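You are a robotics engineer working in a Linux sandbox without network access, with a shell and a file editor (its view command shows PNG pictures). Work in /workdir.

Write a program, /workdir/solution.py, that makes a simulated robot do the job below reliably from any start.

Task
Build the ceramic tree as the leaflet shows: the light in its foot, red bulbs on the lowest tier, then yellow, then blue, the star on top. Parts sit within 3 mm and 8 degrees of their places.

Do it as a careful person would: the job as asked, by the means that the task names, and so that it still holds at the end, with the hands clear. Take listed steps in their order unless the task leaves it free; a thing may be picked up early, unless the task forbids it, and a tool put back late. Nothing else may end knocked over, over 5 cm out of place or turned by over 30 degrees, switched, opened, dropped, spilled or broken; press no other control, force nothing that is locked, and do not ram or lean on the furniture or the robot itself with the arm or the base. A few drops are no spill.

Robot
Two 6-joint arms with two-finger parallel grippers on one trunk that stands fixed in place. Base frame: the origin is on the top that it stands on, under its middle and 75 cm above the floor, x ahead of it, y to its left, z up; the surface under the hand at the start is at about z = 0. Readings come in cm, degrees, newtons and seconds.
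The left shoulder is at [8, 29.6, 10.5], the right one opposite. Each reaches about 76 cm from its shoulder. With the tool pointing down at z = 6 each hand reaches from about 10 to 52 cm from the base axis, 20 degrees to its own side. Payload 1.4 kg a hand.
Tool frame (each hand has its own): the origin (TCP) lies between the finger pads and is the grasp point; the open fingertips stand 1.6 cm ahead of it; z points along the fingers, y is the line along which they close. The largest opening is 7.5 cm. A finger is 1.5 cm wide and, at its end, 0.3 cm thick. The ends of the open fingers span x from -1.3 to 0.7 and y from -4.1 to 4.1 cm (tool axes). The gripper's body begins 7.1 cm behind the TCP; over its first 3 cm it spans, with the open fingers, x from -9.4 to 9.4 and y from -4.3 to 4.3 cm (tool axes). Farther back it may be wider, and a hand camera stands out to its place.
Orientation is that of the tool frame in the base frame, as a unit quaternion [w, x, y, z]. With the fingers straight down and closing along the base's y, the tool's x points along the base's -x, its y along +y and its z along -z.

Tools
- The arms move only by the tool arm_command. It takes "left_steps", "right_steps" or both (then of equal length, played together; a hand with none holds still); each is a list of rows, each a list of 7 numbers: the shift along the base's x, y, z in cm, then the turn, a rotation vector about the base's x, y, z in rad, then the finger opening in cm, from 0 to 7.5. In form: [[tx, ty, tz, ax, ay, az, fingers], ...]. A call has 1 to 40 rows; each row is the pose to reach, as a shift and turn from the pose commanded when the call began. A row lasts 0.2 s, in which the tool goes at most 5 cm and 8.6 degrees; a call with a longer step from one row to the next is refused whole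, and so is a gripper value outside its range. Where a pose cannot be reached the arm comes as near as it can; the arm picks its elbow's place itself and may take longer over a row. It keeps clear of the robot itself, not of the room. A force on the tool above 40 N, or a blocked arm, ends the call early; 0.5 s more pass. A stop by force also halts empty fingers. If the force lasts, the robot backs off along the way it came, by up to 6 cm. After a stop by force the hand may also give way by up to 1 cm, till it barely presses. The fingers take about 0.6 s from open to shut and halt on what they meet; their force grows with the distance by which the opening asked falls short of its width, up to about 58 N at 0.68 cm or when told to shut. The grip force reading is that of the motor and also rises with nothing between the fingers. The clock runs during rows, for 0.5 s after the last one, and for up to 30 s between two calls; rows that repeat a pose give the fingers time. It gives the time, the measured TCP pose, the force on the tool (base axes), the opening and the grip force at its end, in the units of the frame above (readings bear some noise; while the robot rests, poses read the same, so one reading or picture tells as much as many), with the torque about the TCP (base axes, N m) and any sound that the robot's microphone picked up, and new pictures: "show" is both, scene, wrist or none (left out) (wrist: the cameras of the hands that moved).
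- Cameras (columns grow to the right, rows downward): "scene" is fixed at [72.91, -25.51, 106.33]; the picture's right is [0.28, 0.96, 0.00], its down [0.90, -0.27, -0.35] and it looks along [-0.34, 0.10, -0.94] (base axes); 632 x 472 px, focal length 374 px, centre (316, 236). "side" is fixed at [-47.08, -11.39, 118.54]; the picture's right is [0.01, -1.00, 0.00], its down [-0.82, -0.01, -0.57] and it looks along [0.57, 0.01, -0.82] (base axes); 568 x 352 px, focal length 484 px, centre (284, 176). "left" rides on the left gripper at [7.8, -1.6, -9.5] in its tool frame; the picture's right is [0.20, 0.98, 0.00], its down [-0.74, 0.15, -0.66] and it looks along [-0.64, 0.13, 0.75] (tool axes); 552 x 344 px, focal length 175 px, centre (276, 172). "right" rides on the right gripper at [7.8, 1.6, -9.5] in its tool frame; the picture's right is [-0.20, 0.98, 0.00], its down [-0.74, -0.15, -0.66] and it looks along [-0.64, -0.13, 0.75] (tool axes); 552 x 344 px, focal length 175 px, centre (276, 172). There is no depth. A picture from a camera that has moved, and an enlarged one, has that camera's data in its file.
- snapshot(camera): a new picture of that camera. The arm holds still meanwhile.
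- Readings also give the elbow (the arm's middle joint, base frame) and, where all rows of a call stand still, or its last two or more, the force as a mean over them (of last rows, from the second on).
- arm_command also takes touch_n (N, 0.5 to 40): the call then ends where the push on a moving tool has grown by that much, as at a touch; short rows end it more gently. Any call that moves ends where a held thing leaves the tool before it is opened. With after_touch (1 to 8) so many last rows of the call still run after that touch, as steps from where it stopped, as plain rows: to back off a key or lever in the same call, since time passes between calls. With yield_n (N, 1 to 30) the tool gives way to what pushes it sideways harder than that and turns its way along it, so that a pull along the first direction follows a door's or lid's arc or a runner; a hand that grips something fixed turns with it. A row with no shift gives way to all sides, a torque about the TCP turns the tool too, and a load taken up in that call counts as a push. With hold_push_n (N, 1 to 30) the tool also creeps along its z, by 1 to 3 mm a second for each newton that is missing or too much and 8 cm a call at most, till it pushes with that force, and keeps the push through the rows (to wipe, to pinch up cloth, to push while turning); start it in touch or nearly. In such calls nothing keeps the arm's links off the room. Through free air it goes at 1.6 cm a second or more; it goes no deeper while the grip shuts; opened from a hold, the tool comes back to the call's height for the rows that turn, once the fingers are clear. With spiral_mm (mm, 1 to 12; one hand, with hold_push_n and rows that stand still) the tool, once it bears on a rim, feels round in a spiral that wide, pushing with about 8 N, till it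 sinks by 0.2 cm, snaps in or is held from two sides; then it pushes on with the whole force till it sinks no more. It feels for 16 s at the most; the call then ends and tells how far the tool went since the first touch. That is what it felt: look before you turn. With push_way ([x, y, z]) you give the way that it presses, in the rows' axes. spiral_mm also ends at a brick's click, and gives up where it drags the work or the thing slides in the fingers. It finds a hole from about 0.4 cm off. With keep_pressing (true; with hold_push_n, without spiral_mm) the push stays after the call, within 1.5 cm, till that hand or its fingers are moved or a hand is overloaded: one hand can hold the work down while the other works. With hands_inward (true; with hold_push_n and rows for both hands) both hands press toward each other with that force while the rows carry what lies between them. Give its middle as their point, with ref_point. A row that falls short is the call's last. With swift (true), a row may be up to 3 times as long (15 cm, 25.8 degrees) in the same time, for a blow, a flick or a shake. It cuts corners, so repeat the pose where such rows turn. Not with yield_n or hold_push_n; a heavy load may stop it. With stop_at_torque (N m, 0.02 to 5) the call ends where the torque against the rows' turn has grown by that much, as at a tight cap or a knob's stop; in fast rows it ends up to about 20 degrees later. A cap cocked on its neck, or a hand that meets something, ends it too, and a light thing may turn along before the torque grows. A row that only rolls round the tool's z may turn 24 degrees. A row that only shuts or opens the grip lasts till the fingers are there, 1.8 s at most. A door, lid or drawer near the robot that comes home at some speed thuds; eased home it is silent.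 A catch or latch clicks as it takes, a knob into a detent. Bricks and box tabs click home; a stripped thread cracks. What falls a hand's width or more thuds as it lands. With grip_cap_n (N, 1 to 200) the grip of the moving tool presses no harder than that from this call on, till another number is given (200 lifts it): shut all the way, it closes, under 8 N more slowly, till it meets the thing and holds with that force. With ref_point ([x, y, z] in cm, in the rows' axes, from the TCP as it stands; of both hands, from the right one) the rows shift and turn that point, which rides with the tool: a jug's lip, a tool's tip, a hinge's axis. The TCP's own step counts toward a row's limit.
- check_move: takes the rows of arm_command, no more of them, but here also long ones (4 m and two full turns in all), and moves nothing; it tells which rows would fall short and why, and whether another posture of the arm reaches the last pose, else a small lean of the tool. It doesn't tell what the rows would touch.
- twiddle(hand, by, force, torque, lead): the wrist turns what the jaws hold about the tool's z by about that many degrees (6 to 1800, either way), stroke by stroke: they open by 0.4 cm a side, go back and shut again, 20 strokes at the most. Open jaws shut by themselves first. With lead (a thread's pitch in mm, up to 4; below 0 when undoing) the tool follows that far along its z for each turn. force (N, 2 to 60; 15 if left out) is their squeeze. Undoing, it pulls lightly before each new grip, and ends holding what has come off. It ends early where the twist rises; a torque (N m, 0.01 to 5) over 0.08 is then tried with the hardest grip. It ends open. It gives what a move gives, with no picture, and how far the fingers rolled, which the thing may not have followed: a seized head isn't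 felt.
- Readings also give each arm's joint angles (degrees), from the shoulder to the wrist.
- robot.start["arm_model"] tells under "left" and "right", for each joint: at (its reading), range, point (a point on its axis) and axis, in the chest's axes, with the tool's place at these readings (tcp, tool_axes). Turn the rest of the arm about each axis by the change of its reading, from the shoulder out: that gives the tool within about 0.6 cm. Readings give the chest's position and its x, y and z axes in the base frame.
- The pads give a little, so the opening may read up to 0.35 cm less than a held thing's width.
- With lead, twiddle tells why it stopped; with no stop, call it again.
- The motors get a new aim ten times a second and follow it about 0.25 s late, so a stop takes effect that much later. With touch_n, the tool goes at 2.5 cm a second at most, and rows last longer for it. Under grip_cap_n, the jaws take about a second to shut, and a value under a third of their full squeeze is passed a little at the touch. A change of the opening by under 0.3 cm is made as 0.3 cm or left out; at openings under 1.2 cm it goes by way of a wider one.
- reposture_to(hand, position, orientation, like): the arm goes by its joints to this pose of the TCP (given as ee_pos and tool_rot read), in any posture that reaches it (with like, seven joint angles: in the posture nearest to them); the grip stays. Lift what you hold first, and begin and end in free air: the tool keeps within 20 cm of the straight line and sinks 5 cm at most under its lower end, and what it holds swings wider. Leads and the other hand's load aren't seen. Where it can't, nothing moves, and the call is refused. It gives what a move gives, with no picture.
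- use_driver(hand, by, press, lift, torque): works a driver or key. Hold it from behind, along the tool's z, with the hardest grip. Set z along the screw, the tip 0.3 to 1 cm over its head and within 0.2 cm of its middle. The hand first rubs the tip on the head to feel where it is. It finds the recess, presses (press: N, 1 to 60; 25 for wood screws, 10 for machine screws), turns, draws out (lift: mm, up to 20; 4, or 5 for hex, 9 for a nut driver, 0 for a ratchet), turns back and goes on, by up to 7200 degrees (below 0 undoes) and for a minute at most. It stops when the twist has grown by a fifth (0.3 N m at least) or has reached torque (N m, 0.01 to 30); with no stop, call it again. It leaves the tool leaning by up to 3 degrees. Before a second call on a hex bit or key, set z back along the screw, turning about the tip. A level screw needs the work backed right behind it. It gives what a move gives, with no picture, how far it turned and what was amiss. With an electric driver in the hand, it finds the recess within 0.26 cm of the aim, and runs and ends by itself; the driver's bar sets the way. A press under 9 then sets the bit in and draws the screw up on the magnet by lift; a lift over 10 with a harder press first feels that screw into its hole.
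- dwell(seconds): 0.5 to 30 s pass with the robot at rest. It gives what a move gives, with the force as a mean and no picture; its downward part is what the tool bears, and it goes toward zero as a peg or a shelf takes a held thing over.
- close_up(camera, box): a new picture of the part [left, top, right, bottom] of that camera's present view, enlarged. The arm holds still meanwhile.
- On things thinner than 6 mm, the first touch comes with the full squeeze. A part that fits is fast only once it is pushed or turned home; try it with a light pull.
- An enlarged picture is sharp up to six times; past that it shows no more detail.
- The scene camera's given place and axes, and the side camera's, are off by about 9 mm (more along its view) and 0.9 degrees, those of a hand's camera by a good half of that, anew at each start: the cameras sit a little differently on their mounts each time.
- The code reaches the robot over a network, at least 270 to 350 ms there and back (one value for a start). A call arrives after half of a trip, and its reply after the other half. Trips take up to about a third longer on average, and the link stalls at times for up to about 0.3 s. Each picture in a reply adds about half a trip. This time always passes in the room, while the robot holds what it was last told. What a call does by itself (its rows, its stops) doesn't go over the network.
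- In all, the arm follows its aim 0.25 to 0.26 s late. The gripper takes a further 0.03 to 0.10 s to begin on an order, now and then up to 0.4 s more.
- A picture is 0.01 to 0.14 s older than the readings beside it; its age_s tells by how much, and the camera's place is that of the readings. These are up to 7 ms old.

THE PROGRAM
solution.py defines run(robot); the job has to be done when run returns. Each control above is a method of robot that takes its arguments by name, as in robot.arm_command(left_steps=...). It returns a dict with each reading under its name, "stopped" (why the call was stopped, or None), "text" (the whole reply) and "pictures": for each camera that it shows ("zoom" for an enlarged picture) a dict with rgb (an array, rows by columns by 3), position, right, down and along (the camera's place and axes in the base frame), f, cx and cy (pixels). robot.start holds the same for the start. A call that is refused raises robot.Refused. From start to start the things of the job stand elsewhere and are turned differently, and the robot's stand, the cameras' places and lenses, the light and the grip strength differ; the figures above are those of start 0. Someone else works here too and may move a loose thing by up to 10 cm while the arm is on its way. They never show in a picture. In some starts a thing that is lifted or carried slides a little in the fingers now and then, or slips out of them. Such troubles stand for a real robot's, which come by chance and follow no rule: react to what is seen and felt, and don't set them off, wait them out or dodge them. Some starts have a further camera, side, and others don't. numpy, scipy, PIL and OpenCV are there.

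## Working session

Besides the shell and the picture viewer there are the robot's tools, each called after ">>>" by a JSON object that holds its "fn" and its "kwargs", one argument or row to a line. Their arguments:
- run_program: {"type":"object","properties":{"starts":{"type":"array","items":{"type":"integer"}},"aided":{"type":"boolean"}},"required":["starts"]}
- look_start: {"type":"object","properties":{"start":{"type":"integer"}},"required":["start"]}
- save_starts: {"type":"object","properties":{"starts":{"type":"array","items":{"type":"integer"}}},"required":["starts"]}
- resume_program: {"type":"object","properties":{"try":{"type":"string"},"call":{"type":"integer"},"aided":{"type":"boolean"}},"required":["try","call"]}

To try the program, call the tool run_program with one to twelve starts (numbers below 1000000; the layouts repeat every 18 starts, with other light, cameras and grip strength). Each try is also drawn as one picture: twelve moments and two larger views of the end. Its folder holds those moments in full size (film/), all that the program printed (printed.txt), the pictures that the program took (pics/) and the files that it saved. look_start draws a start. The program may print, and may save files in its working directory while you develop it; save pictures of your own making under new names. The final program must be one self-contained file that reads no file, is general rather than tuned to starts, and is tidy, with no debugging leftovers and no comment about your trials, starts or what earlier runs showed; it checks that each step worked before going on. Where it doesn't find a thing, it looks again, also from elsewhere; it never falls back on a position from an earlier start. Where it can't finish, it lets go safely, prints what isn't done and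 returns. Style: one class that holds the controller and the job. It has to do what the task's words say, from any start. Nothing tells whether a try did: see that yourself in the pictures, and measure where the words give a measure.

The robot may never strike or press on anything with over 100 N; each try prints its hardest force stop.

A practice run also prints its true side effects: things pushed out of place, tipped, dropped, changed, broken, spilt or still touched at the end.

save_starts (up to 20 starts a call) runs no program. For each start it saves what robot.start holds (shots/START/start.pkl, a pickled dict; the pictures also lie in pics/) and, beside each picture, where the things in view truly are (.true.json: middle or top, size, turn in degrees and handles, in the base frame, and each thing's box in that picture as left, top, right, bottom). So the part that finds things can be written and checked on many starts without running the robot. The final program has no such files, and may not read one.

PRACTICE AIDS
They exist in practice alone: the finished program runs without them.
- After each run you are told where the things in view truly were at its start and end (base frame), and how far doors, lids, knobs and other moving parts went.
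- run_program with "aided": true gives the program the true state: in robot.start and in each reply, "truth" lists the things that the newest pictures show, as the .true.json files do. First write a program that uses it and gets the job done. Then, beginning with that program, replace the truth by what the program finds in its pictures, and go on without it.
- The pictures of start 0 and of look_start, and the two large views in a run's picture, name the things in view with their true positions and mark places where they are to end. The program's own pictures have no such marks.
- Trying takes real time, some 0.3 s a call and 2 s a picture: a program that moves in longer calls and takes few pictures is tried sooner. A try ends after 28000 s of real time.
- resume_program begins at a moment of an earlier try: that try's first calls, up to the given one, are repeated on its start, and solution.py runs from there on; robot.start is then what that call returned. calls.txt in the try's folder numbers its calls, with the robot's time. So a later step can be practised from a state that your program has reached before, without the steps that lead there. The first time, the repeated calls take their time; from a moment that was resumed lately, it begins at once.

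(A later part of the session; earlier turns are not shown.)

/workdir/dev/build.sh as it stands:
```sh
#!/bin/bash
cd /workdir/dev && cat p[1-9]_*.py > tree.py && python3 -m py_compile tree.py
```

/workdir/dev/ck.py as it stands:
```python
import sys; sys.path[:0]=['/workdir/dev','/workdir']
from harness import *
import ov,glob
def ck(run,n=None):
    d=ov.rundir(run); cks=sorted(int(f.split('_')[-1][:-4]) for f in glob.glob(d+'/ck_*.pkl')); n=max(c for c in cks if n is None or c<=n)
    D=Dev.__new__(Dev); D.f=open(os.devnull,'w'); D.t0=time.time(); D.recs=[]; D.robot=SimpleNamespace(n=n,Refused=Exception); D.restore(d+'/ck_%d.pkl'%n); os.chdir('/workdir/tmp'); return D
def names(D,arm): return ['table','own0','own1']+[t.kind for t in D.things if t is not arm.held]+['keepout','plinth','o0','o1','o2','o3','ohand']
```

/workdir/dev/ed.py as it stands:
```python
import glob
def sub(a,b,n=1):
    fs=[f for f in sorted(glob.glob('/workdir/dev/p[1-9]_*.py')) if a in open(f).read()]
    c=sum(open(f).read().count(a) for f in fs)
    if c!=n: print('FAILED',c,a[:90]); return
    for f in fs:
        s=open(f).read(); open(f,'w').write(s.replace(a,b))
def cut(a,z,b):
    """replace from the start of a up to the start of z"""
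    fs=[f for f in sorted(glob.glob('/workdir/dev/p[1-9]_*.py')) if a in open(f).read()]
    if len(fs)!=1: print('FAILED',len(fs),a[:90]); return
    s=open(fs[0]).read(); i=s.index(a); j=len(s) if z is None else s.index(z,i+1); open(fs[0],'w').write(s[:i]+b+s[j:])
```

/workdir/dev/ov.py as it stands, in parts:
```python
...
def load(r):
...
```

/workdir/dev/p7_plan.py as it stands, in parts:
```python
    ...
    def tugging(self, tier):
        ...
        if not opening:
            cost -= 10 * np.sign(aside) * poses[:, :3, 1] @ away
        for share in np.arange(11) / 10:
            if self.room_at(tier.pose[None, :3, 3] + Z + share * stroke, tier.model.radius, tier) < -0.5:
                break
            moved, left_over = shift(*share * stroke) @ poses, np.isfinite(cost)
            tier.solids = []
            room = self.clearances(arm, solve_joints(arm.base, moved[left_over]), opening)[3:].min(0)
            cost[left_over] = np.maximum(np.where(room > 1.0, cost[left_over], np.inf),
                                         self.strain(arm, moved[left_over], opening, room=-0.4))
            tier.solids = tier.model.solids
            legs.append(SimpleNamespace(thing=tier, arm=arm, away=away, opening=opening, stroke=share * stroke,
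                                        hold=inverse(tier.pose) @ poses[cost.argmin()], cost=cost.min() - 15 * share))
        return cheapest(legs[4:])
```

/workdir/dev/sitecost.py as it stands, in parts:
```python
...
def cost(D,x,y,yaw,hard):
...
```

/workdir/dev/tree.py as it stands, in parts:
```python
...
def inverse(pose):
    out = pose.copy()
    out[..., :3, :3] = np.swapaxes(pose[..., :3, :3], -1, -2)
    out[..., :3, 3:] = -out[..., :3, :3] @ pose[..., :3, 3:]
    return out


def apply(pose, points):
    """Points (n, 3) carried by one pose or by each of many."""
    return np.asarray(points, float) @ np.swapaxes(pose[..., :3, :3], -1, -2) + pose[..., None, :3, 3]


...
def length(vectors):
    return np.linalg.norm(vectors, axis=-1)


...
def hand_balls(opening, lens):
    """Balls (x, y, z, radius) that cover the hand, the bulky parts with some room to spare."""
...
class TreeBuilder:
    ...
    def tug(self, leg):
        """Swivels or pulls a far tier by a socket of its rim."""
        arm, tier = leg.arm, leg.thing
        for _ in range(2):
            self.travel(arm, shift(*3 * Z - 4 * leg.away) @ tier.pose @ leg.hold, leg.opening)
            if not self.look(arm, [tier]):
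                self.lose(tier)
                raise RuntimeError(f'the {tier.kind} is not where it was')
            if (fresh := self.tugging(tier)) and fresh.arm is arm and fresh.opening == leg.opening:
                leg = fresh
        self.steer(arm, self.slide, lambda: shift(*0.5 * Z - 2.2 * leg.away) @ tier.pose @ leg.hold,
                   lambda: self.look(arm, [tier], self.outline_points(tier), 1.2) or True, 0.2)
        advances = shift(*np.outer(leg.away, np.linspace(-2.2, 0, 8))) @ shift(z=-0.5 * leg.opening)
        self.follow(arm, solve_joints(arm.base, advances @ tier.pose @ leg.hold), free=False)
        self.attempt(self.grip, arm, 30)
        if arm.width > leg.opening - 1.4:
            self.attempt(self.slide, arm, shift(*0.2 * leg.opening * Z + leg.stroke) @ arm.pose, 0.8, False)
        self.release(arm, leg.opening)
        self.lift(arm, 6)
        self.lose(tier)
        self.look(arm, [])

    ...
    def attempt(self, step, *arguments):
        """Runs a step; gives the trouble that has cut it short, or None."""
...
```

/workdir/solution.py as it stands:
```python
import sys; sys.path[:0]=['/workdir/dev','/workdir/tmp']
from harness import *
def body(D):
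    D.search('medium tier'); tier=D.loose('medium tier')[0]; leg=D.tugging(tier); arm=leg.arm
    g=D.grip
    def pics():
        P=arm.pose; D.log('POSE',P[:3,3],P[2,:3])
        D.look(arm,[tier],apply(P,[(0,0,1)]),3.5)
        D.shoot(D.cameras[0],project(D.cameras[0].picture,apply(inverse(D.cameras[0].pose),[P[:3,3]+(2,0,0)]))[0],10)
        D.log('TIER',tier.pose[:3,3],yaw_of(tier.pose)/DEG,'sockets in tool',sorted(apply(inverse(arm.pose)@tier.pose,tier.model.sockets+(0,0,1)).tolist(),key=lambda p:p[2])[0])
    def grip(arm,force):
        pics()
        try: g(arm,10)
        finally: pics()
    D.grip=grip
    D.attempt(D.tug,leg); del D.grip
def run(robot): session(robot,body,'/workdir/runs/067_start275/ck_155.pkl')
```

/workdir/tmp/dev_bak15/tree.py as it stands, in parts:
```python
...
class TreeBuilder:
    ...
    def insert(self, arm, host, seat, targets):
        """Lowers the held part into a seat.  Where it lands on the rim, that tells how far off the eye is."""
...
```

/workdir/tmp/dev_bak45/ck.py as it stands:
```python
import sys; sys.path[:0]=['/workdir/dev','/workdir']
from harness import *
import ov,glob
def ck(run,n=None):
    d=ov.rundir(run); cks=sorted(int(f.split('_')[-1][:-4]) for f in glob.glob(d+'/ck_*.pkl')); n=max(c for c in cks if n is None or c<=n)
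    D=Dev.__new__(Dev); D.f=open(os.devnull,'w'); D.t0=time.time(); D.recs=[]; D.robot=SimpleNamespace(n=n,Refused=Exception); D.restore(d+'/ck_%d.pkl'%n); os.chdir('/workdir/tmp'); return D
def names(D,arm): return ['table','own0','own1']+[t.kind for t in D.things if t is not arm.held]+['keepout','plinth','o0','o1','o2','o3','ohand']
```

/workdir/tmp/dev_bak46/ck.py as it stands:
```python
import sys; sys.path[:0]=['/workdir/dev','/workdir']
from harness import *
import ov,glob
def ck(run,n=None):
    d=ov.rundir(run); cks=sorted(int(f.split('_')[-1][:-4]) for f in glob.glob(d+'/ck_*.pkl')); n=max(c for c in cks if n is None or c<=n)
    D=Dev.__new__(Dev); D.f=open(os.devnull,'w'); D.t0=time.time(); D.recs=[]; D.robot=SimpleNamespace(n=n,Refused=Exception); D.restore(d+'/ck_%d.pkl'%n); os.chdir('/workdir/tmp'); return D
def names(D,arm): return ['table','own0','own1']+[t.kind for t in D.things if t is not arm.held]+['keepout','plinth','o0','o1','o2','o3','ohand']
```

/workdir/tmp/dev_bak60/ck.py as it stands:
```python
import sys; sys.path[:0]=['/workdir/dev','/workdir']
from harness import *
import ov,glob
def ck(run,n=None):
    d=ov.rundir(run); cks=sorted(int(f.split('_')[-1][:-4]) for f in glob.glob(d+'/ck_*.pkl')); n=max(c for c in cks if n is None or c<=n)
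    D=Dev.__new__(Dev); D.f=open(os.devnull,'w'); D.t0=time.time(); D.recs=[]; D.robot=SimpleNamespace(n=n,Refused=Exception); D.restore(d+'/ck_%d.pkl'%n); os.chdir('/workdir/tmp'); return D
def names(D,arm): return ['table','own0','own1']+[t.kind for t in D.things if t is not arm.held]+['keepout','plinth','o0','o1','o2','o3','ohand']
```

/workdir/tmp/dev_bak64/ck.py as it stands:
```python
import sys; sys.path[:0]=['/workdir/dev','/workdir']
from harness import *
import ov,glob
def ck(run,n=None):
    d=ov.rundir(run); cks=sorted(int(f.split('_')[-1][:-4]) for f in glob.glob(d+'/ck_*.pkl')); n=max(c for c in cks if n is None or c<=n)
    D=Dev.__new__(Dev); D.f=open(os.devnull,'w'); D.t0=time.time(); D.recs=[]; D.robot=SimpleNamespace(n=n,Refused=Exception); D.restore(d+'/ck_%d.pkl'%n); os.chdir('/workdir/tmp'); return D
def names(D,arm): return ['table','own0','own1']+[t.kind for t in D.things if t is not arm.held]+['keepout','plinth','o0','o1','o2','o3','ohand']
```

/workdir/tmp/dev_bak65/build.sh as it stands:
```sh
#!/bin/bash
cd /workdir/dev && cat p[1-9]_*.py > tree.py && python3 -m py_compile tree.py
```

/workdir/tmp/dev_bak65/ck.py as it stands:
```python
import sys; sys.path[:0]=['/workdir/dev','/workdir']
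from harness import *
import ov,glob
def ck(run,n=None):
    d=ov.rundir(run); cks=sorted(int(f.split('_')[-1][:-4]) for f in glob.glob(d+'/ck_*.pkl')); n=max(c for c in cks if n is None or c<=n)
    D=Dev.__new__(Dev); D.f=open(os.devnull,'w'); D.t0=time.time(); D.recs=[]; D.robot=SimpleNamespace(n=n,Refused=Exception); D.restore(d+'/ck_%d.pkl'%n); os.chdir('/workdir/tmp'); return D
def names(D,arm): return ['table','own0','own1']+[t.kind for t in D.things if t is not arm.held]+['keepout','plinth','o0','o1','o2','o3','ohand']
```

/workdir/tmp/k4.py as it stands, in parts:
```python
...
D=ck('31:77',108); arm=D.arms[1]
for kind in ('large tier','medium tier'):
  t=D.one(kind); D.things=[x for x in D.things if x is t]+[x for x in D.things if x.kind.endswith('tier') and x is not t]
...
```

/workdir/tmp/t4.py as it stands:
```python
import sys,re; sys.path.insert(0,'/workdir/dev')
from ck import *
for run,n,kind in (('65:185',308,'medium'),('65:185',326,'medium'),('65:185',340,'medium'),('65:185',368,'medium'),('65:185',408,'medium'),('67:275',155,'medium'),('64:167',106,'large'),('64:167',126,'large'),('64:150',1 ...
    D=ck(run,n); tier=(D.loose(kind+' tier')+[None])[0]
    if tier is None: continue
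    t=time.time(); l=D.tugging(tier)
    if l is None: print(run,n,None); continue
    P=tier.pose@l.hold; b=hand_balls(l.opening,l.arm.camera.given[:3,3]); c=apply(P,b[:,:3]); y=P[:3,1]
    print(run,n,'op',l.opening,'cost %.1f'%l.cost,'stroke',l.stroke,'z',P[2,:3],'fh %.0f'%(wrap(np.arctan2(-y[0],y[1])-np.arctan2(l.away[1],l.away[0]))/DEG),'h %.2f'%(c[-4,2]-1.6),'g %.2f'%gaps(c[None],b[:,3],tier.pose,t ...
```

View /workdir/tmp/m.png

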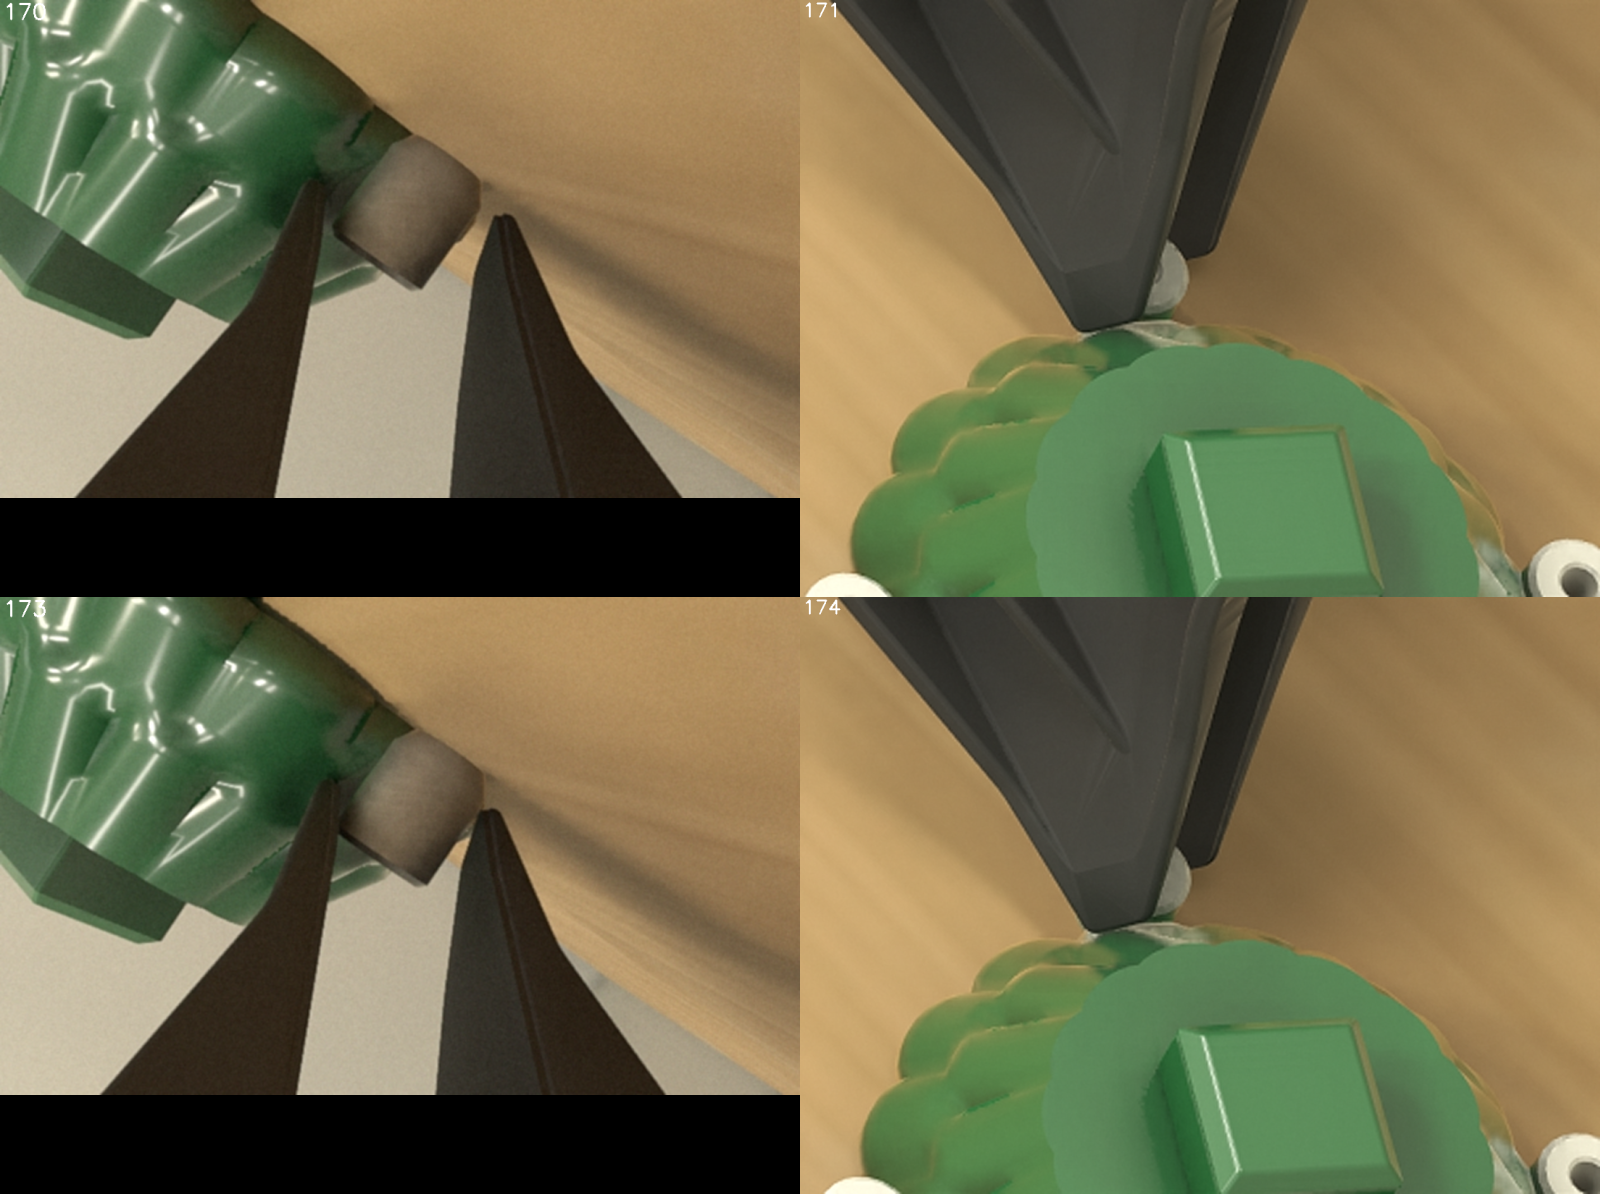

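```bash
cd /workdir; grep -E "^ *(16[3-9]|1[789][0-9]) " runs/067_start257/dbg.txt | grep -v " sd " | cut -c1-210; cat > tmp/t5.py <<'E'
import sys,re; sys.path.insert(0,'/workdir/dev')
from ck import *
R=ov.load('67:257'); D=ck('67:257'); arm=D.arms[0]
for n in sorted(R):
    if n>160 and R[n]['cam']=='left':
        r=R[n]; T=r['eye']@inverse(arm.camera.pose); b=hand_balls(2.4,arm.camera.given[:3,3]); c=apply(T,b[:,:3])
        d=length(c[:,:2]-(56.4,17.7))-0.6; d=np.where(c[:,2]>3.7,np.hypot(np.maximum(d,0),c[:,2]-3.7),d)-b[:,3]
        print(n,T[:3,3],'gap %.1f ball %d'%(d.min(),d.argmin()),[p[:3,3] for k,p in r['state'] if k=='blue bulb' and abs(p[0,3]-57)<5 and p[1,3]>0])
E
OMP_NUM_THREADS=1 python3 tmp/t5.py
```

```text
 163   379   pic scene f1040 large:0.88/0 small:0.83/0 tip:0.86/0 yellow:0.91/0 yellow:0.91/0 yellow:1.00/0 blue:0.86/0 blue:1.00/0 board:1.00/0 medium:0.89/0 0.4s +medium[80.2  9.2 -0. ]
 163   379 AT medium tier [80.2   9.24 -0.  ] reach 77.2 yaw 56 True
 163   379 PLAN tug medium tier [80.2   9.24 -0.  ] 2.4 [-8.77  2.47 -0.  ] cost 11.1
 164   385   route left [71.4 14.1  5.5] [-12.  54.  63.   1.  -3. -40.] miss [0.1  0.14 0.47]
 165   386   pic left f174 medium:0.67/0 0.1s
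 166   389   route left [71.1 14.   4.9] [-12.  55.  63.   2.  -3. -40.] miss [-0.11  0.06 -0.13]
 167   390   pic left f174 medium:0.66/0 0.1s
 168   393   slide [ 1.82 -0.56 -2.39] miss [-0.   -0.09  0.2 ] F [-4.  2.  0.] w 2.4
 169   394   pic left f426 medium:0.63/0 0.1s
 170   398   tug [ 2.1  -0.49 -1.89] miss [ 0.45 -0.17  1.33] F [-4.  1.  1.] w 2.4
 171   400   grip -> 1.65 27.2
 173   412   slide [-8.76  2.47  0.48] miss [ 0.41 -0.27 -0.11] F [3. 0. 0.] w 1.53
 174   414   release -> 2.43 [-0.04 -0.07 -0.1 ]
 175   417   slide [-0.  0.  6.] miss [ 0.05  0.03 -1.14] F [ 0.  0. -1.] w 2.43
 176   418   pic left f174 !small:0.16/8 0.1s
 176   418 SEARCH medium tier
 177   420   pic left f174 !small:0.22/8 0.1s
 178   424   route left [31.2 30.  41.3] [  1. -24.  72.  66.   1.  -0.] miss [-0.04 -0.03  0.77]
 179   425   pic scene f1040 foot:0.95/0 small:0.89/0 tip:0.91/0 star:1.00/0 light:0.83/0 yellow:1.00/0 yellow:0.91/0 yellow:1.00/0 red:1.00/0 red:0.92/0 red:1.00/0 blue:0.86/0 blue:1.00/0 blue:1.00/0 board:1.0
 180   427   pic scene f1040 large:0.86/0 small:0.83/0 tip:0.91/0 yellow:0.91/0 yellow:0.91/0 yellow:1.00/0 blue:0.86/0 blue:1.00/0 board:1.00/0 medium:0.90/0 0.4s +medium[73.  11.8 -0. ]
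 180   430 AT medium tier [73.04 11.82 -0.  ] reach 69.6 yaw 65 True
 180   430 PLAN tug medium tier [73.04 11.82 -0.  ] 2.4 [-7.32  2.   -0.  ] cost -5.6
 181   435   route left [64.4 15.1  5.6] [-14.  45.  70.  17.   7.  17.] miss [ 0.45 -0.11  0.8 ]
 182   437   pic left f174 !medium:0.60/0 medium:0.64/0 !large:0.60/2 blue:1.00/1 0.2s
 183   444   route left [63.4 15.2  4.1] [-14.  45.  71.  19.   7.  17.] miss [-0.54  0.06 -0.73]
 184   445   pic left f174 medium:0.62/2 large:0.65/2 blue:1.00/1 0.1s
 185   451   slide [ 2.26 -0.49 -1.82] miss [-0.01  0.03  0.14] F [-2.  1. -1.] w 2.43
 186   452   pic left f699 !medium:0.35/2 !medium:0.35/1 !medium:0.35/2 0.2s
 187   456   tug [ 2.15 -0.62 -1.83] miss [ 0.57 -0.07  1.38] F [-4.  1.  2.] w 2.41
 188   459   grip -> 1.65 26.1
 189   466   slide [-7.36  2.01  0.48] miss [ 0.74 -0.22  0.17] F [ 4.  0. -0.] w 1.51
 190   469   release -> 2.41 [ 0.02 -0.13 -0.05]
 191   472   slide [0. 0. 6.] miss [ 0.12 -0.06 -0.79] F [ 0.  0. -1.] w 2.41
 192   473   pic left f174 !large:0.57/2 !blue:0.52/3 blue:1.00/1 !small:0.22/12 0.2s
 192   473 SEARCH medium tier
 193   475   pic left f174 !large:0.61/1 !blue:0.33/3 blue:1.00/0 !small:0.20/12 0.2s
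 194   479   route left [31.1 30.2 41.3] [ -0. -25.  74.  65.  -0.   0.] miss [-0.05  0.14  0.67]
 195   481   pic scene f1040 foot:0.95/0 small:0.89/0 tip:0.89/0 star:1.00/0 light:0.83/0 yellow:0.91/0 yellow:0.91/0 yellow:1.00/0 red:1.00/0 red:0.92/0 red:1.00/0 !blue:0.00/0 blue:1.00/0 blue:1.00/0 board:1.
 196   483   pic scene f1040 large:0.88/0 small:0.83/0 tip:0.93/0 yellow:0.91/0 yellow:0.91/0 yellow:1.00/0 blue:1.00/0 blue:1.00/0 board:1.00/0 medium:0.87/0 0.4s +medium[67.6 12.9 -0. ]
 196   483 AT medium tier [67.64 12.95 -0.  ] reach 64.1 yaw 63 False
 196   483 END robot time 433 clock 369
165 [71.38 14.07  5.55] gap 6.0 ball 44 [array([56.24, 17.7 ,  0.  ])]
167 [71.14 14.    4.92] gap 5.8 ball 44 [array([56.24, 17.7 ,  0.  ])]
169 [73.   13.38  2.76] gap 5.7 ball 44 [array([56.24, 17.7 ,  0.  ])]
176 [67.37 14.77  7.62] gap 5.1 ball 38 [array([56.24, 17.7 ,  0.  ])]
177 [67.38 14.77  7.63] gap 5.1 ball 38 [array([56.24, 17.7 ,  0.  ])]
182 [64.36 15.06  5.59] gap 5.1 ball 42 [array([56.25, 17.7 ,  0.  ])]
184 [63.42 15.21  4.1 ] gap 3.9 ball 24 [array([56.25, 17.7 , -0.  ])]
186 [65.68 14.78  2.46] gap 3.0 ball 45 [array([56.25, 17.71, -0.  ])]
192 [62.   15.67  7.8 ] gap 5.6 ball 12 [array([56.25, 17.71, -0.  ])]
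193 [61.95 15.56  7.77] gap 5.6 ball 12 [array([56.25, 17.71, -0.  ])]
```

```bash
cd /workdir/dev; python3 - <<'E'
from ed import *
sub("np.where(room > 1.0, cost[left_over], np.inf)","np.where(room > 1.5, cost[left_over], np.inf)")
sub("self.attempt(self.grip, arm, 30)","self.attempt(self.grip, arm, 20)")
E
cd ..; bash dev/build.sh; OMP_NUM_THREADS=1 python3 tmp/t4.py; cp runs/067_start275/solution.py solution.py; sed -i "s/if D.undone()\[0\]\[0\]!='light' or (D.one('foot') and not D.resiting(D.one('foot'))): break/if D.undone()[0][0]!='light' or (D.one('foot') and not D.resiting(D.one('foot'))): break/; s/for kind in ('large tier','medium tier'):/for kind in ('medium tier','large tier'):/" solution.py; grep -n "def tugging" -A42 dev/p7_plan.py | cut -d- -f2-
```

```text
65:185 308 op 0.0 cost -4.9 stroke [-2.94 -4.72 -0.  ] z [-0.67 -0.58 -0.46] fh 45 h 0.44 g 1.05 42.398876839680916 0.2s
65:185 326 op 2.4 cost 10.4 stroke [-8.62  2.44 -0.  ] z [-0.76 -0.38 -0.53] fh 22 h 0.37 g 0.06 30.939720937064457 0.5s
65:185 340 op 2.4 cost 11.9 stroke [-7.46  2.15 -0.  ] z [-0.75 -0.43 -0.51] fh 24 h 0.35 g 0.19 33.804509912718565 0.4s
65:185 368 op 2.4 cost 18.4 stroke [-8.17  2.43 -0.  ] z [-0.7  -0.54 -0.46] fh 35 h 0.41 g 0.32 32.0856365273261 0.2s
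65:185 408 op 2.4 cost 27.4 stroke [-8.63  2.62 -0.  ] z [-0.64 -0.64 -0.41] fh 38 h 0.60 g 0.59 34.37746770784939 0.1s
64:167 106 op 0.0 cost -12.7 stroke [-0.91 -8.14 -0.  ] z [-0.6   0.6  -0.53] fh -43 h 1.97 g 0.80 56.7228217179515 1.4s
64:167 126 op 2.4 cost -0.7 stroke [-7.26 -1.21 -0.  ] z [-0.76  0.2  -0.62] fh -32 h 1.04 g 0.33 30.36676314193363 1.6s
64:150 117 op 0.0 cost -12.4 stroke [-4.52  6.83  0.  ] z [-0.59 -0.59 -0.55] fh 36 h 0.38 g 0.73 41.25296124941927 0.7s
64:150 142 op 0.0 cost -12.6 stroke [-3.36  4.85  0.  ] z [-0.58 -0.58 -0.57] fh 37 h 0.77 g 0.52 41.25296124941927 0.9s
64:150 161 op 2.4 cost 0.8 stroke [-9.57 -3.19 -0.  ] z [-0.78  0.26 -0.57] fh -11 h 0.52 g 0.14 36.09634109324186 1.8s
131:    def tugging(self, tier):
        """How a hand can work on the nearest socket of a tier that stands too far for a grip, or None.

        It pinches the socket and pulls; one that lies too far aside is first swept round with shut fingers.
        The hand is rolled as far as it takes to keep its camera off the table.
        """
        reaches = self.reaches(tier.pose[:2, 3])
        if tier.parent or not tier.kind.endswith('tier') or reaches.min() < HANDY_REACH + 2:
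            return None
        arm, legs = self.arms[reaches.argmin()], []
        heading = np.arctan2(*(tier.pose - arm.base)[1::-1, 3])
        away, left = turn(2, heading)[:3, :2].T
        socket = min(tier.model.sockets @ tier.pose[:3, :3].T, key=lambda socket: socket @ away)
        opening, point, stroke = 2.4, socket, -max(reaches.min() - HANDY_REACH, 5) * away
        if abs(aside := socket @ left) > 0.45 * length(socket):
            opening, point = 0.0, socket + 1.6 * np.sign(aside) * left + 0.45 * away
            stroke = -1.6 * aside * left - 0.5 * abs(aside) * away
        swings, tilts, rolls = np.mgrid[-30:31:7.5, 31:70:1.5, -45:46:3.75].reshape(3, -1) * DEG
        holds = attitude(heading + swings, tilts) @ turn(2, rolls) @ shift(-FINGER[0, 1], 0, -FINGER[0, 0])
        holds = shift(z=0.3 + opening / 2 * abs(holds[:, 2, 1]) if opening else 0.6) @ holds
        poses = shift(*tier.pose[:3, 3] + point) @ holds
        cost = self.strain(arm, poses, opening, room=-0.4) + (2 + 20 * opening) * rolls ** 2
        balls = hand_balls(opening, arm.camera.given[:3, 3])
        centres, radii = apply(poses, balls[:, :3]), balls[:, 3]
        cost[((centres[..., 2] - radii)[:, radii > 1] < 0.35).any(1)] = np.inf
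        cost -= 20 * gaps(centres + 0.3 * away, radii, tier.pose, tier.solids[:1], 0)
        if not opening:
            cost -= 10 * np.sign(aside) * poses[:, :3, 1] @ away
        for share in np.arange(11) / 10:
            if self.room_at(tier.pose[None, :3, 3] + Z + share * stroke, tier.model.radius, tier) < -0.5:
                break
            moved, left_over = shift(*share * stroke) @ poses, np.isfinite(cost)
            tier.solids = []
            room = self.clearances(arm, solve_joints(arm.base, moved[left_over]), opening)[3:].min(0)
            cost[left_over] = np.maximum(np.where(room > 1.5, cost[left_over], np.inf),
                                         self.strain(arm, moved[left_over], opening, room=-0.4))
            tier.solids = tier.model.solids
            legs.append(SimpleNamespace(thing=tier, arm=arm, away=away, opening=opening, stroke=share * stroke,
                                        hold=inverse(tier.pose) @ poses[cost.argmin()], cost=cost.min() - 15 * share))
        return cheapest(legs[4:])
```

>>> {"fn": "run_program", "kwargs": {
  "starts": [293,311,329,347,365,240]
}}

```text
start 293: the program ran to its end; ended at 1067 s after 485 calls; force stops 0; side effects: none; picture: runs/071_start293/film.png
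truly, at the start (base frame, cm): tree foot middle [58.1, 7.3, 2.8], turned 82.0 degrees; battery light middle [42.7, -18.7, 1.3], turned 138.0 degrees; large tree tier middle [79.3, -15.6, 3.0], turned 14.0 degrees; red peg bulb middle [32.8, -13.8, 1.9], turned -128.0 degrees; red peg bulb middle [21.4, -7.9, 1.9], turned -111.0 degrees; red peg bulb middle [30.2, -9.0, 1.9], turned 7.0 degrees; red peg bulb middle [42.6, 9.6, 1.9], turned 137.0 degrees; medium tree tier middle [80.2, 11.1, 2.8], turned 131.0 degrees; yellow peg bulb middle [32.6, 11.5, 1.9], turned -29.0 degrees; yellow peg bulb middle [49.5, -14.4, 1.9], turned 44.0 degrees; yellow peg bulb middle [53.0, -3.2, 1.9], turned 25.0 degrees; yellow peg bulb middle [47.0, -3.3, 1.9], turned -171.0 degrees; small tree tier middle [24.9, 22.0, 2.6], turned -92.0 degrees; blue peg bulb middle [56.7, 17.7, 1.9], turned -151.0 degrees; blue peg bulb middle [58.1, -15.0, 1.9], turned -67.0 degrees; blue peg bulb middle [14.1, 4.4, 1.9], turned -134.0 degrees
truly, at the end (base frame, cm): tree foot middle [32.4, -24.0, 2.8], turned 0.0 degrees; battery light middle [42.7, -18.7, 1.3], turned 138.0 degrees; large tree tier middle [80.8, -18.6, 3.0], turned 38.0 degrees; red peg bulb middle [32.8, -13.8, 1.9], turned -128.0 degrees; red peg bulb middle [21.4, -7.9, 1.9], turned -111.0 degrees; red peg bulb middle [30.2, -9.0, 1.9], turned 7.0 degrees; red peg bulb middle [42.6, 9.6, 1.9], turned 137.0 degrees; medium tree tier middle [67.1, 10.2, 2.8], turned 143.0 degrees; yellow peg bulb middle [32.6, 11.5, 1.9], turned -29.0 degrees; yellow peg bulb middle [49.5, -14.4, 1.9], turned 44.0 degrees; yellow peg bulb middle [53.0, -3.2, 1.9], turned 25.0 degrees; yellow peg bulb middle [47.0, -3.3, 1.9], turned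 -171.0 degrees; small tree tier middle [24.9, 22.0, 2.6], turned -92.0 degrees; blue peg bulb middle [56.7, 17.7, 1.9], turned -151.0 degrees; blue peg bulb middle [58.1, -15.0, 1.9], turned -67.0 degrees; blue peg bulb middle [14.1, 4.4, 1.9], turned -134.0 degrees

start 311: the program ran to its end; ended at 288 s after 167 calls; force stops 0; side effects: none; picture: runs/071_start311/film.png
truly, at the start (base frame, cm): tree foot middle [58.1, 7.3, 2.8], turned 82.0 degrees; battery light middle [42.7, -18.7, 1.3], turned 138.0 degrees; large tree tier middle [79.3, -15.6, 3.0], turned 14.0 degrees; red peg bulb middle [32.8, -13.8, 1.9], turned -128.0 degrees; red peg bulb middle [21.4, -7.9, 1.9], turned -111.0 degrees; red peg bulb middle [30.2, -9.0, 1.9], turned 7.0 degrees; red peg bulb middle [42.6, 9.6, 1.9], turned 137.0 degrees; medium tree tier middle [80.2, 11.1, 2.8], turned 131.0 degrees; yellow peg bulb middle [32.6, 11.5, 1.9], turned -29.0 degrees; yellow peg bulb middle [49.5, -14.4, 1.9], turned 44.0 degrees; yellow peg bulb middle [53.0, -3.2, 1.9], turned 25.0 degrees; yellow peg bulb middle [47.0, -3.3, 1.9], turned -171.0 degrees; small tree tier middle [24.9, 22.0, 2.6], turned -92.0 degrees; blue peg bulb middle [56.7, 17.7, 1.9], turned -151.0 degrees; blue peg bulb middle [58.1, -15.0, 1.9], turned -67.0 degrees; blue peg bulb middle [14.1, 4.4, 1.9], turned -134.0 degrees
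truly, at the end (base frame, cm): tree foot middle [58.1, 7.3, 2.8], turned 82.0 degrees; battery light middle [42.7, -18.7, 1.3], turned 138.0 degrees; large tree tier middle [83.6, -10.3, 3.0], turned -19.0 degrees; red peg bulb middle [32.8, -13.8, 1.9], turned -128.0 degrees; red peg bulb middle [21.4, -7.9, 1.9], turned -111.0 degrees; red peg bulb middle [30.2, -9.0, 1.9], turned 7.0 degrees; red peg bulb middle [42.6, 9.6, 1.9], turned 137.0 degrees; medium tree tier middle [80.2, 11.1, 2.8], turned 131.0 degrees; yellow peg bulb middle [32.6, 11.5, 1.9], turned -29.0 degrees; yellow peg bulb middle [49.5, -14.4, 1.9], turned 44.0 degrees; yellow peg bulb middle [53.0, -3.2, 1.9], turned 25.0 degrees; yellow peg bulb middle [47.0, -3.3, 1.9], turned -171.0 degrees; small tree tier middle [24.9, 22.0, 2.6], turned -92.0 degrees; blue peg bulb middle [56.7, 17.7, 1.9], turned -151.0 degrees; blue peg bulb middle [58.1, -15.0, 1.9], turned -67.0 degrees; blue peg bulb middle [14.1, 4.4, 1.9], turned -134.0 degrees

start 329: the program ran to its end; ended at 377 s after 213 calls; force stops 0; side effects: none; picture: runs/071_start329/film.png
truly, at the start (base frame, cm): tree foot middle [58.1, 7.3, 2.8], turned 82.0 degrees; battery light middle [42.7, -18.7, 1.3], turned 138.0 degrees; large tree tier middle [79.3, -15.6, 3.0], turned 14.0 degrees; red peg bulb middle [32.8, -13.8, 1.9], turned -128.0 degrees; red peg bulb middle [21.4, -7.9, 1.9], turned -111.0 degrees; red peg bulb middle [30.2, -9.0, 1.9], turned 7.0 degrees; red peg bulb middle [42.6, 9.6, 1.9], turned 137.0 degrees; medium tree tier middle [80.2, 11.1, 2.8], turned 131.0 degrees; yellow peg bulb middle [32.6, 11.5, 1.9], turned -29.0 degrees; yellow peg bulb middle [49.5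, -14.4, 1.9], turned 44.0 degrees; yellow peg bulb middle [53.0, -3.2, 1.9], turned 25.0 degrees; yellow peg bulb middle [47.0, -3.3, 1.9], turned -171.0 degrees; small tree tier middle [24.9, 22.0, 2.6], turned -92.0 degrees; blue peg bulb middle [56.7, 17.7, 1.9], turned -151.0 degrees; blue peg bulb middle [58.1, -15.0, 1.9], turned -67.0 degrees; blue peg bulb middle [14.1, 4.4, 1.9], turned -134.0 degrees
truly, at the end (base frame, cm): tree foot middle [32.8, -23.8, 2.8], turned 1.0 degrees; battery light middle [42.7, -18.7, 1.3], turned 138.0 degrees; large tree tier middle [69.4, -20.8, 3.0], turned 38.0 degrees; red peg bulb middle [32.8, -13.8, 1.9], turned -128.0 degrees; red peg bulb middle [21.4, -7.9, 1.9], turned -111.0 degrees; red peg bulb middle [30.2, -9.0, 1.9], turned 7.0 degrees; red peg bulb middle [42.6, 9.6, 1.9], turned 137.0 degrees; medium tree tier middle [67.2, 13.5, 2.8], turned 153.0 degrees; yellow peg bulb middle [32.6, 11.5, 1.9], turned -29.0 degrees; yellow peg bulb middle [49.5, -14.4, 1.9], turned 44.0 degrees; yellow peg bulb middle [53.0, -3.2, 1.9], turned 25.0 degrees; yellow peg bulb middle [47.0, -3.3, 1.9], turned -171.0 degrees; small tree tier middle [24.9, 22.0, 2.6], turned -92.0 degrees; blue peg bulb middle [56.7, 17.7, 1.9], turned -151.0 degrees; blue peg bulb middle [58.1, -15.0, 1.9], turned -67.0 degrees; blue peg bulb middle [14.1, 4.4, 1.9], turned -134.0 degrees

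start 347: the program ran to its end; ended at 315 s after 174 calls; force stops 0; side effects: none; picture: runs/071_start347/film.png
truly, at the start (base frame, cm): tree foot middle [58.1, 7.3, 2.8], turned 82.0 degrees; battery light middle [42.7, -18.7, 1.3], turned 138.0 degrees; large tree tier middle [79.3, -15.6, 3.0], turned 14.0 degrees; red peg bulb middle [32.8, -13.8, 1.9], turned -128.0 degrees; red peg bulb middle [21.4, -7.9, 1.9], turned -111.0 degrees; red peg bulb middle [30.2, -9.0, 1.9], turned 7.0 degrees; red peg bulb middle [42.6, 9.6, 1.9], turned 137.0 degrees; medium tree tier middle [80.2, 11.1, 2.8], turned 131.0 degrees; yellow peg bulb middle [32.6, 11.5, 1.9], turned -29.0 degrees; yellow peg bulb middle [49.5, -14.4, 1.9], turned 44.0 degrees; yellow peg bulb middle [53.0, -3.2, 1.9], turned 25.0 degrees; yellow peg bulb middle [47.0, -3.3, 1.9], turned -171.0 degrees; small tree tier middle [24.9, 22.0, 2.6], turned -92.0 degrees; blue peg bulb middle [56.7, 17.7, 1.9], turned -151.0 degrees; blue peg bulb middle [58.1, -15.0, 1.9], turned -67.0 degrees; blue peg bulb middle [14.1, 4.4, 1.9], turned -134.0 degrees
truly, at the end (base frame, cm): tree foot middle [24.2, -16.2, 2.8], turned -28.0 degrees; battery light middle [42.7, -18.7, 1.3], turned 138.0 degrees; large tree tier middle [70.2, -17.3, 3.0], turned 73.0 degrees; red peg bulb middle [32.8, -13.8, 1.9], turned -128.0 degrees; red peg bulb middle [21.4, -7.9, 1.9], turned -111.0 degrees; red peg bulb middle [30.2, -9.0, 1.9], turned 7.0 degrees; red peg bulb middle [42.6, 9.6, 1.9], turned 137.0 degrees; medium tree tier middle [68.1, 11.2, 2.8], turned 131.0 degrees; yellow peg bulb middle [32.6, 11.5, 1.9], turned -29.0 degrees; yellow peg bulb middle [49.5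, -14.4, 1.9], turned 44.0 degrees; yellow peg bulb middle [53.0, -3.2, 1.9], turned 25.0 degrees; yellow peg bulb middle [47.0, -3.3, 1.9], turned -171.0 degrees; small tree tier middle [24.9, 22.0, 2.6], turned -92.0 degrees; blue peg bulb middle [56.7, 17.7, 1.9], turned -151.0 degrees; blue peg bulb middle [58.1, -15.0, 1.9], turned -67.0 degrees; blue peg bulb middle [14.1, 4.4, 1.9], turned -134.0 degrees

start 365: the program ran to its end; ended at 171 s after 95 calls; force stops 0; side effects: none; picture: runs/071_start365/film.png
truly, at the start (base frame, cm): tree foot middle [58.1, 7.3, 2.8], turned 82.0 degrees; battery light middle [42.7, -18.7, 1.3], turned 138.0 degrees; large tree tier middle [79.3, -15.6, 3.0], turned 14.0 degrees; red peg bulb middle [32.8, -13.8, 1.9], turned -128.0 degrees; red peg bulb middle [21.4, -7.9, 1.9], turned -111.0 degrees; red peg bulb middle [30.2, -9.0, 1.9], turned 7.0 degrees; red peg bulb middle [42.6, 9.6, 1.9], turned 137.0 degrees; medium tree tier middle [80.2, 11.1, 2.8], turned 131.0 degrees; yellow peg bulb middle [32.6, 11.5, 1.9], turned -29.0 degrees; yellow peg bulb middle [49.5, -14.4, 1.9], turned 44.0 degrees; yellow peg bulb middle [53.0, -3.2, 1.9], turned 25.0 degrees; yellow peg bulb middle [47.0, -3.3, 1.9], turned -171.0 degrees; small tree tier middle [24.9, 22.0, 2.6], turned -92.0 degrees; blue peg bulb middle [56.7, 17.7, 1.9], turned -151.0 degrees; blue peg bulb middle [58.1, -15.0, 1.9], turned -67.0 degrees; blue peg bulb middle [14.1, 4.4, 1.9], turned -134.0 degrees
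truly, at the end (base frame, cm): tree foot middle [58.1, 7.3, 2.8], turned 82.0 degrees; battery light middle [42.7, -18.7, 1.3], turned 138.0 degrees; large tree tier middle [69.9, -20.6, 3.0], turned 37.0 degrees; red peg bulb middle [32.8, -13.8, 1.9], turned -128.0 degrees; red peg bulb middle [21.4, -7.9, 1.9], turned -111.0 degrees; red peg bulb middle [30.2, -9.0, 1.9], turned 7.0 degrees; red peg bulb middle [42.6, 9.6, 1.9], turned 137.0 degrees; medium tree tier middle [80.2, 11.1, 2.8], turned 131.0 degrees; yellow peg bulb middle [32.6, 11.5, 1.9], turned -29.0 degrees; yellow peg bulb middle [49.5, -14.4, 1.9], turned 44.0 degrees; yellow peg bulb middle [53.0, -3.2, 1.9], turned 25.0 degrees; yellow peg bulb middle [47.0, -3.3, 1.9], turned -171.0 degrees; small tree tier middle [24.9, 22.0, 2.6], turned -92.0 degrees; blue peg bulb middle [56.7, 17.7, 1.9], turned -151.0 degrees; blue peg bulb middle [58.1, -15.0, 1.9], turned -67.0 degrees; blue peg bulb middle [14.1, 4.4, 1.9], turned -134.0 degrees

start 240: the program ran to its end; ended at 324 s after 185 calls; force stops 0; side effects: none; picture: runs/071_start240/film.png
truly, at the start (base frame, cm): tree foot middle [53.1, -1.0, 2.8], turned -3.0 degrees; battery light middle [59.9, -12.9, 1.3], turned 119.0 degrees; large tree tier middle [80.0, -9.6, 3.0], turned 14.0 degrees; red peg bulb middle [9.3, -7.4, 1.9], turned 73.0 degrees; red peg bulb middle [31.3, 12.0, 1.9], turned -124.0 degrees; red peg bulb middle [9.8, 15.5, 1.9], turned 26.0 degrees; red peg bulb middle [25.8, 24.5, 1.9], turned -60.0 degrees; medium tree tier middle [69.1, 13.0, 2.8], turned -8.0 degrees; yellow peg bulb middle [31.9, 18.4, 1.9], turned -119.0 degrees; yellow peg bulb middle [65.6, -0.6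, 1.9], turned -155.0 degrees; yellow peg bulb middle [29.1, -5.8, 1.9], turned 104.0 degrees; yellow peg bulb middle [16.1, 13.2, 1.9], turned -24.0 degrees; small tree tier middle [28.8, -12.8, 2.6], turned 92.0 degrees; blue peg bulb middle [49.6, -15.5, 1.9], turned -127.0 degrees; blue peg bulb middle [58.2, 8.9, 1.9], turned 84.0 degrees; blue peg bulb middle [26.3, 16.9, 1.9], turned -166.0 degrees
truly, at the end (base frame, cm): tree foot middle [41.2, -20.2, 2.8], turned 91.0 degrees; battery light middle [59.9, -12.9, 1.3], turned 119.0 degrees; large tree tier middle [82.5, -4.4, 3.0], turned -2.0 degrees; red peg bulb middle [9.3, -7.4, 1.9], turned 73.0 degrees; red peg bulb middle [31.3, 12.0, 1.9], turned -124.0 degrees; red peg bulb middle [9.8, 15.5, 1.9], turned 26.0 degrees; red peg bulb middle [25.8, 24.5, 1.9], turned -60.0 degrees; medium tree tier middle [69.1, 13.0, 2.8], turned -8.0 degrees; yellow peg bulb middle [31.9, 18.4, 1.9], turned -119.0 degrees; yellow peg bulb middle [65.6, -0.6, 1.9], turned -155.0 degrees; yellow peg bulb middle [29.1, -5.8, 1.9], turned 104.0 degrees; yellow peg bulb middle [16.1, 13.2, 1.9], turned -24.0 degrees; small tree tier middle [28.8, -12.8, 2.6], turned 92.0 degrees; blue peg bulb middle [49.6, -15.5, 1.9], turned -127.0 degrees; blue peg bulb middle [58.2, 8.9, 1.9], turned 84.0 degrees; blue peg bulb middle [26.3, 16.9, 1.9], turned -166.0 degrees
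```

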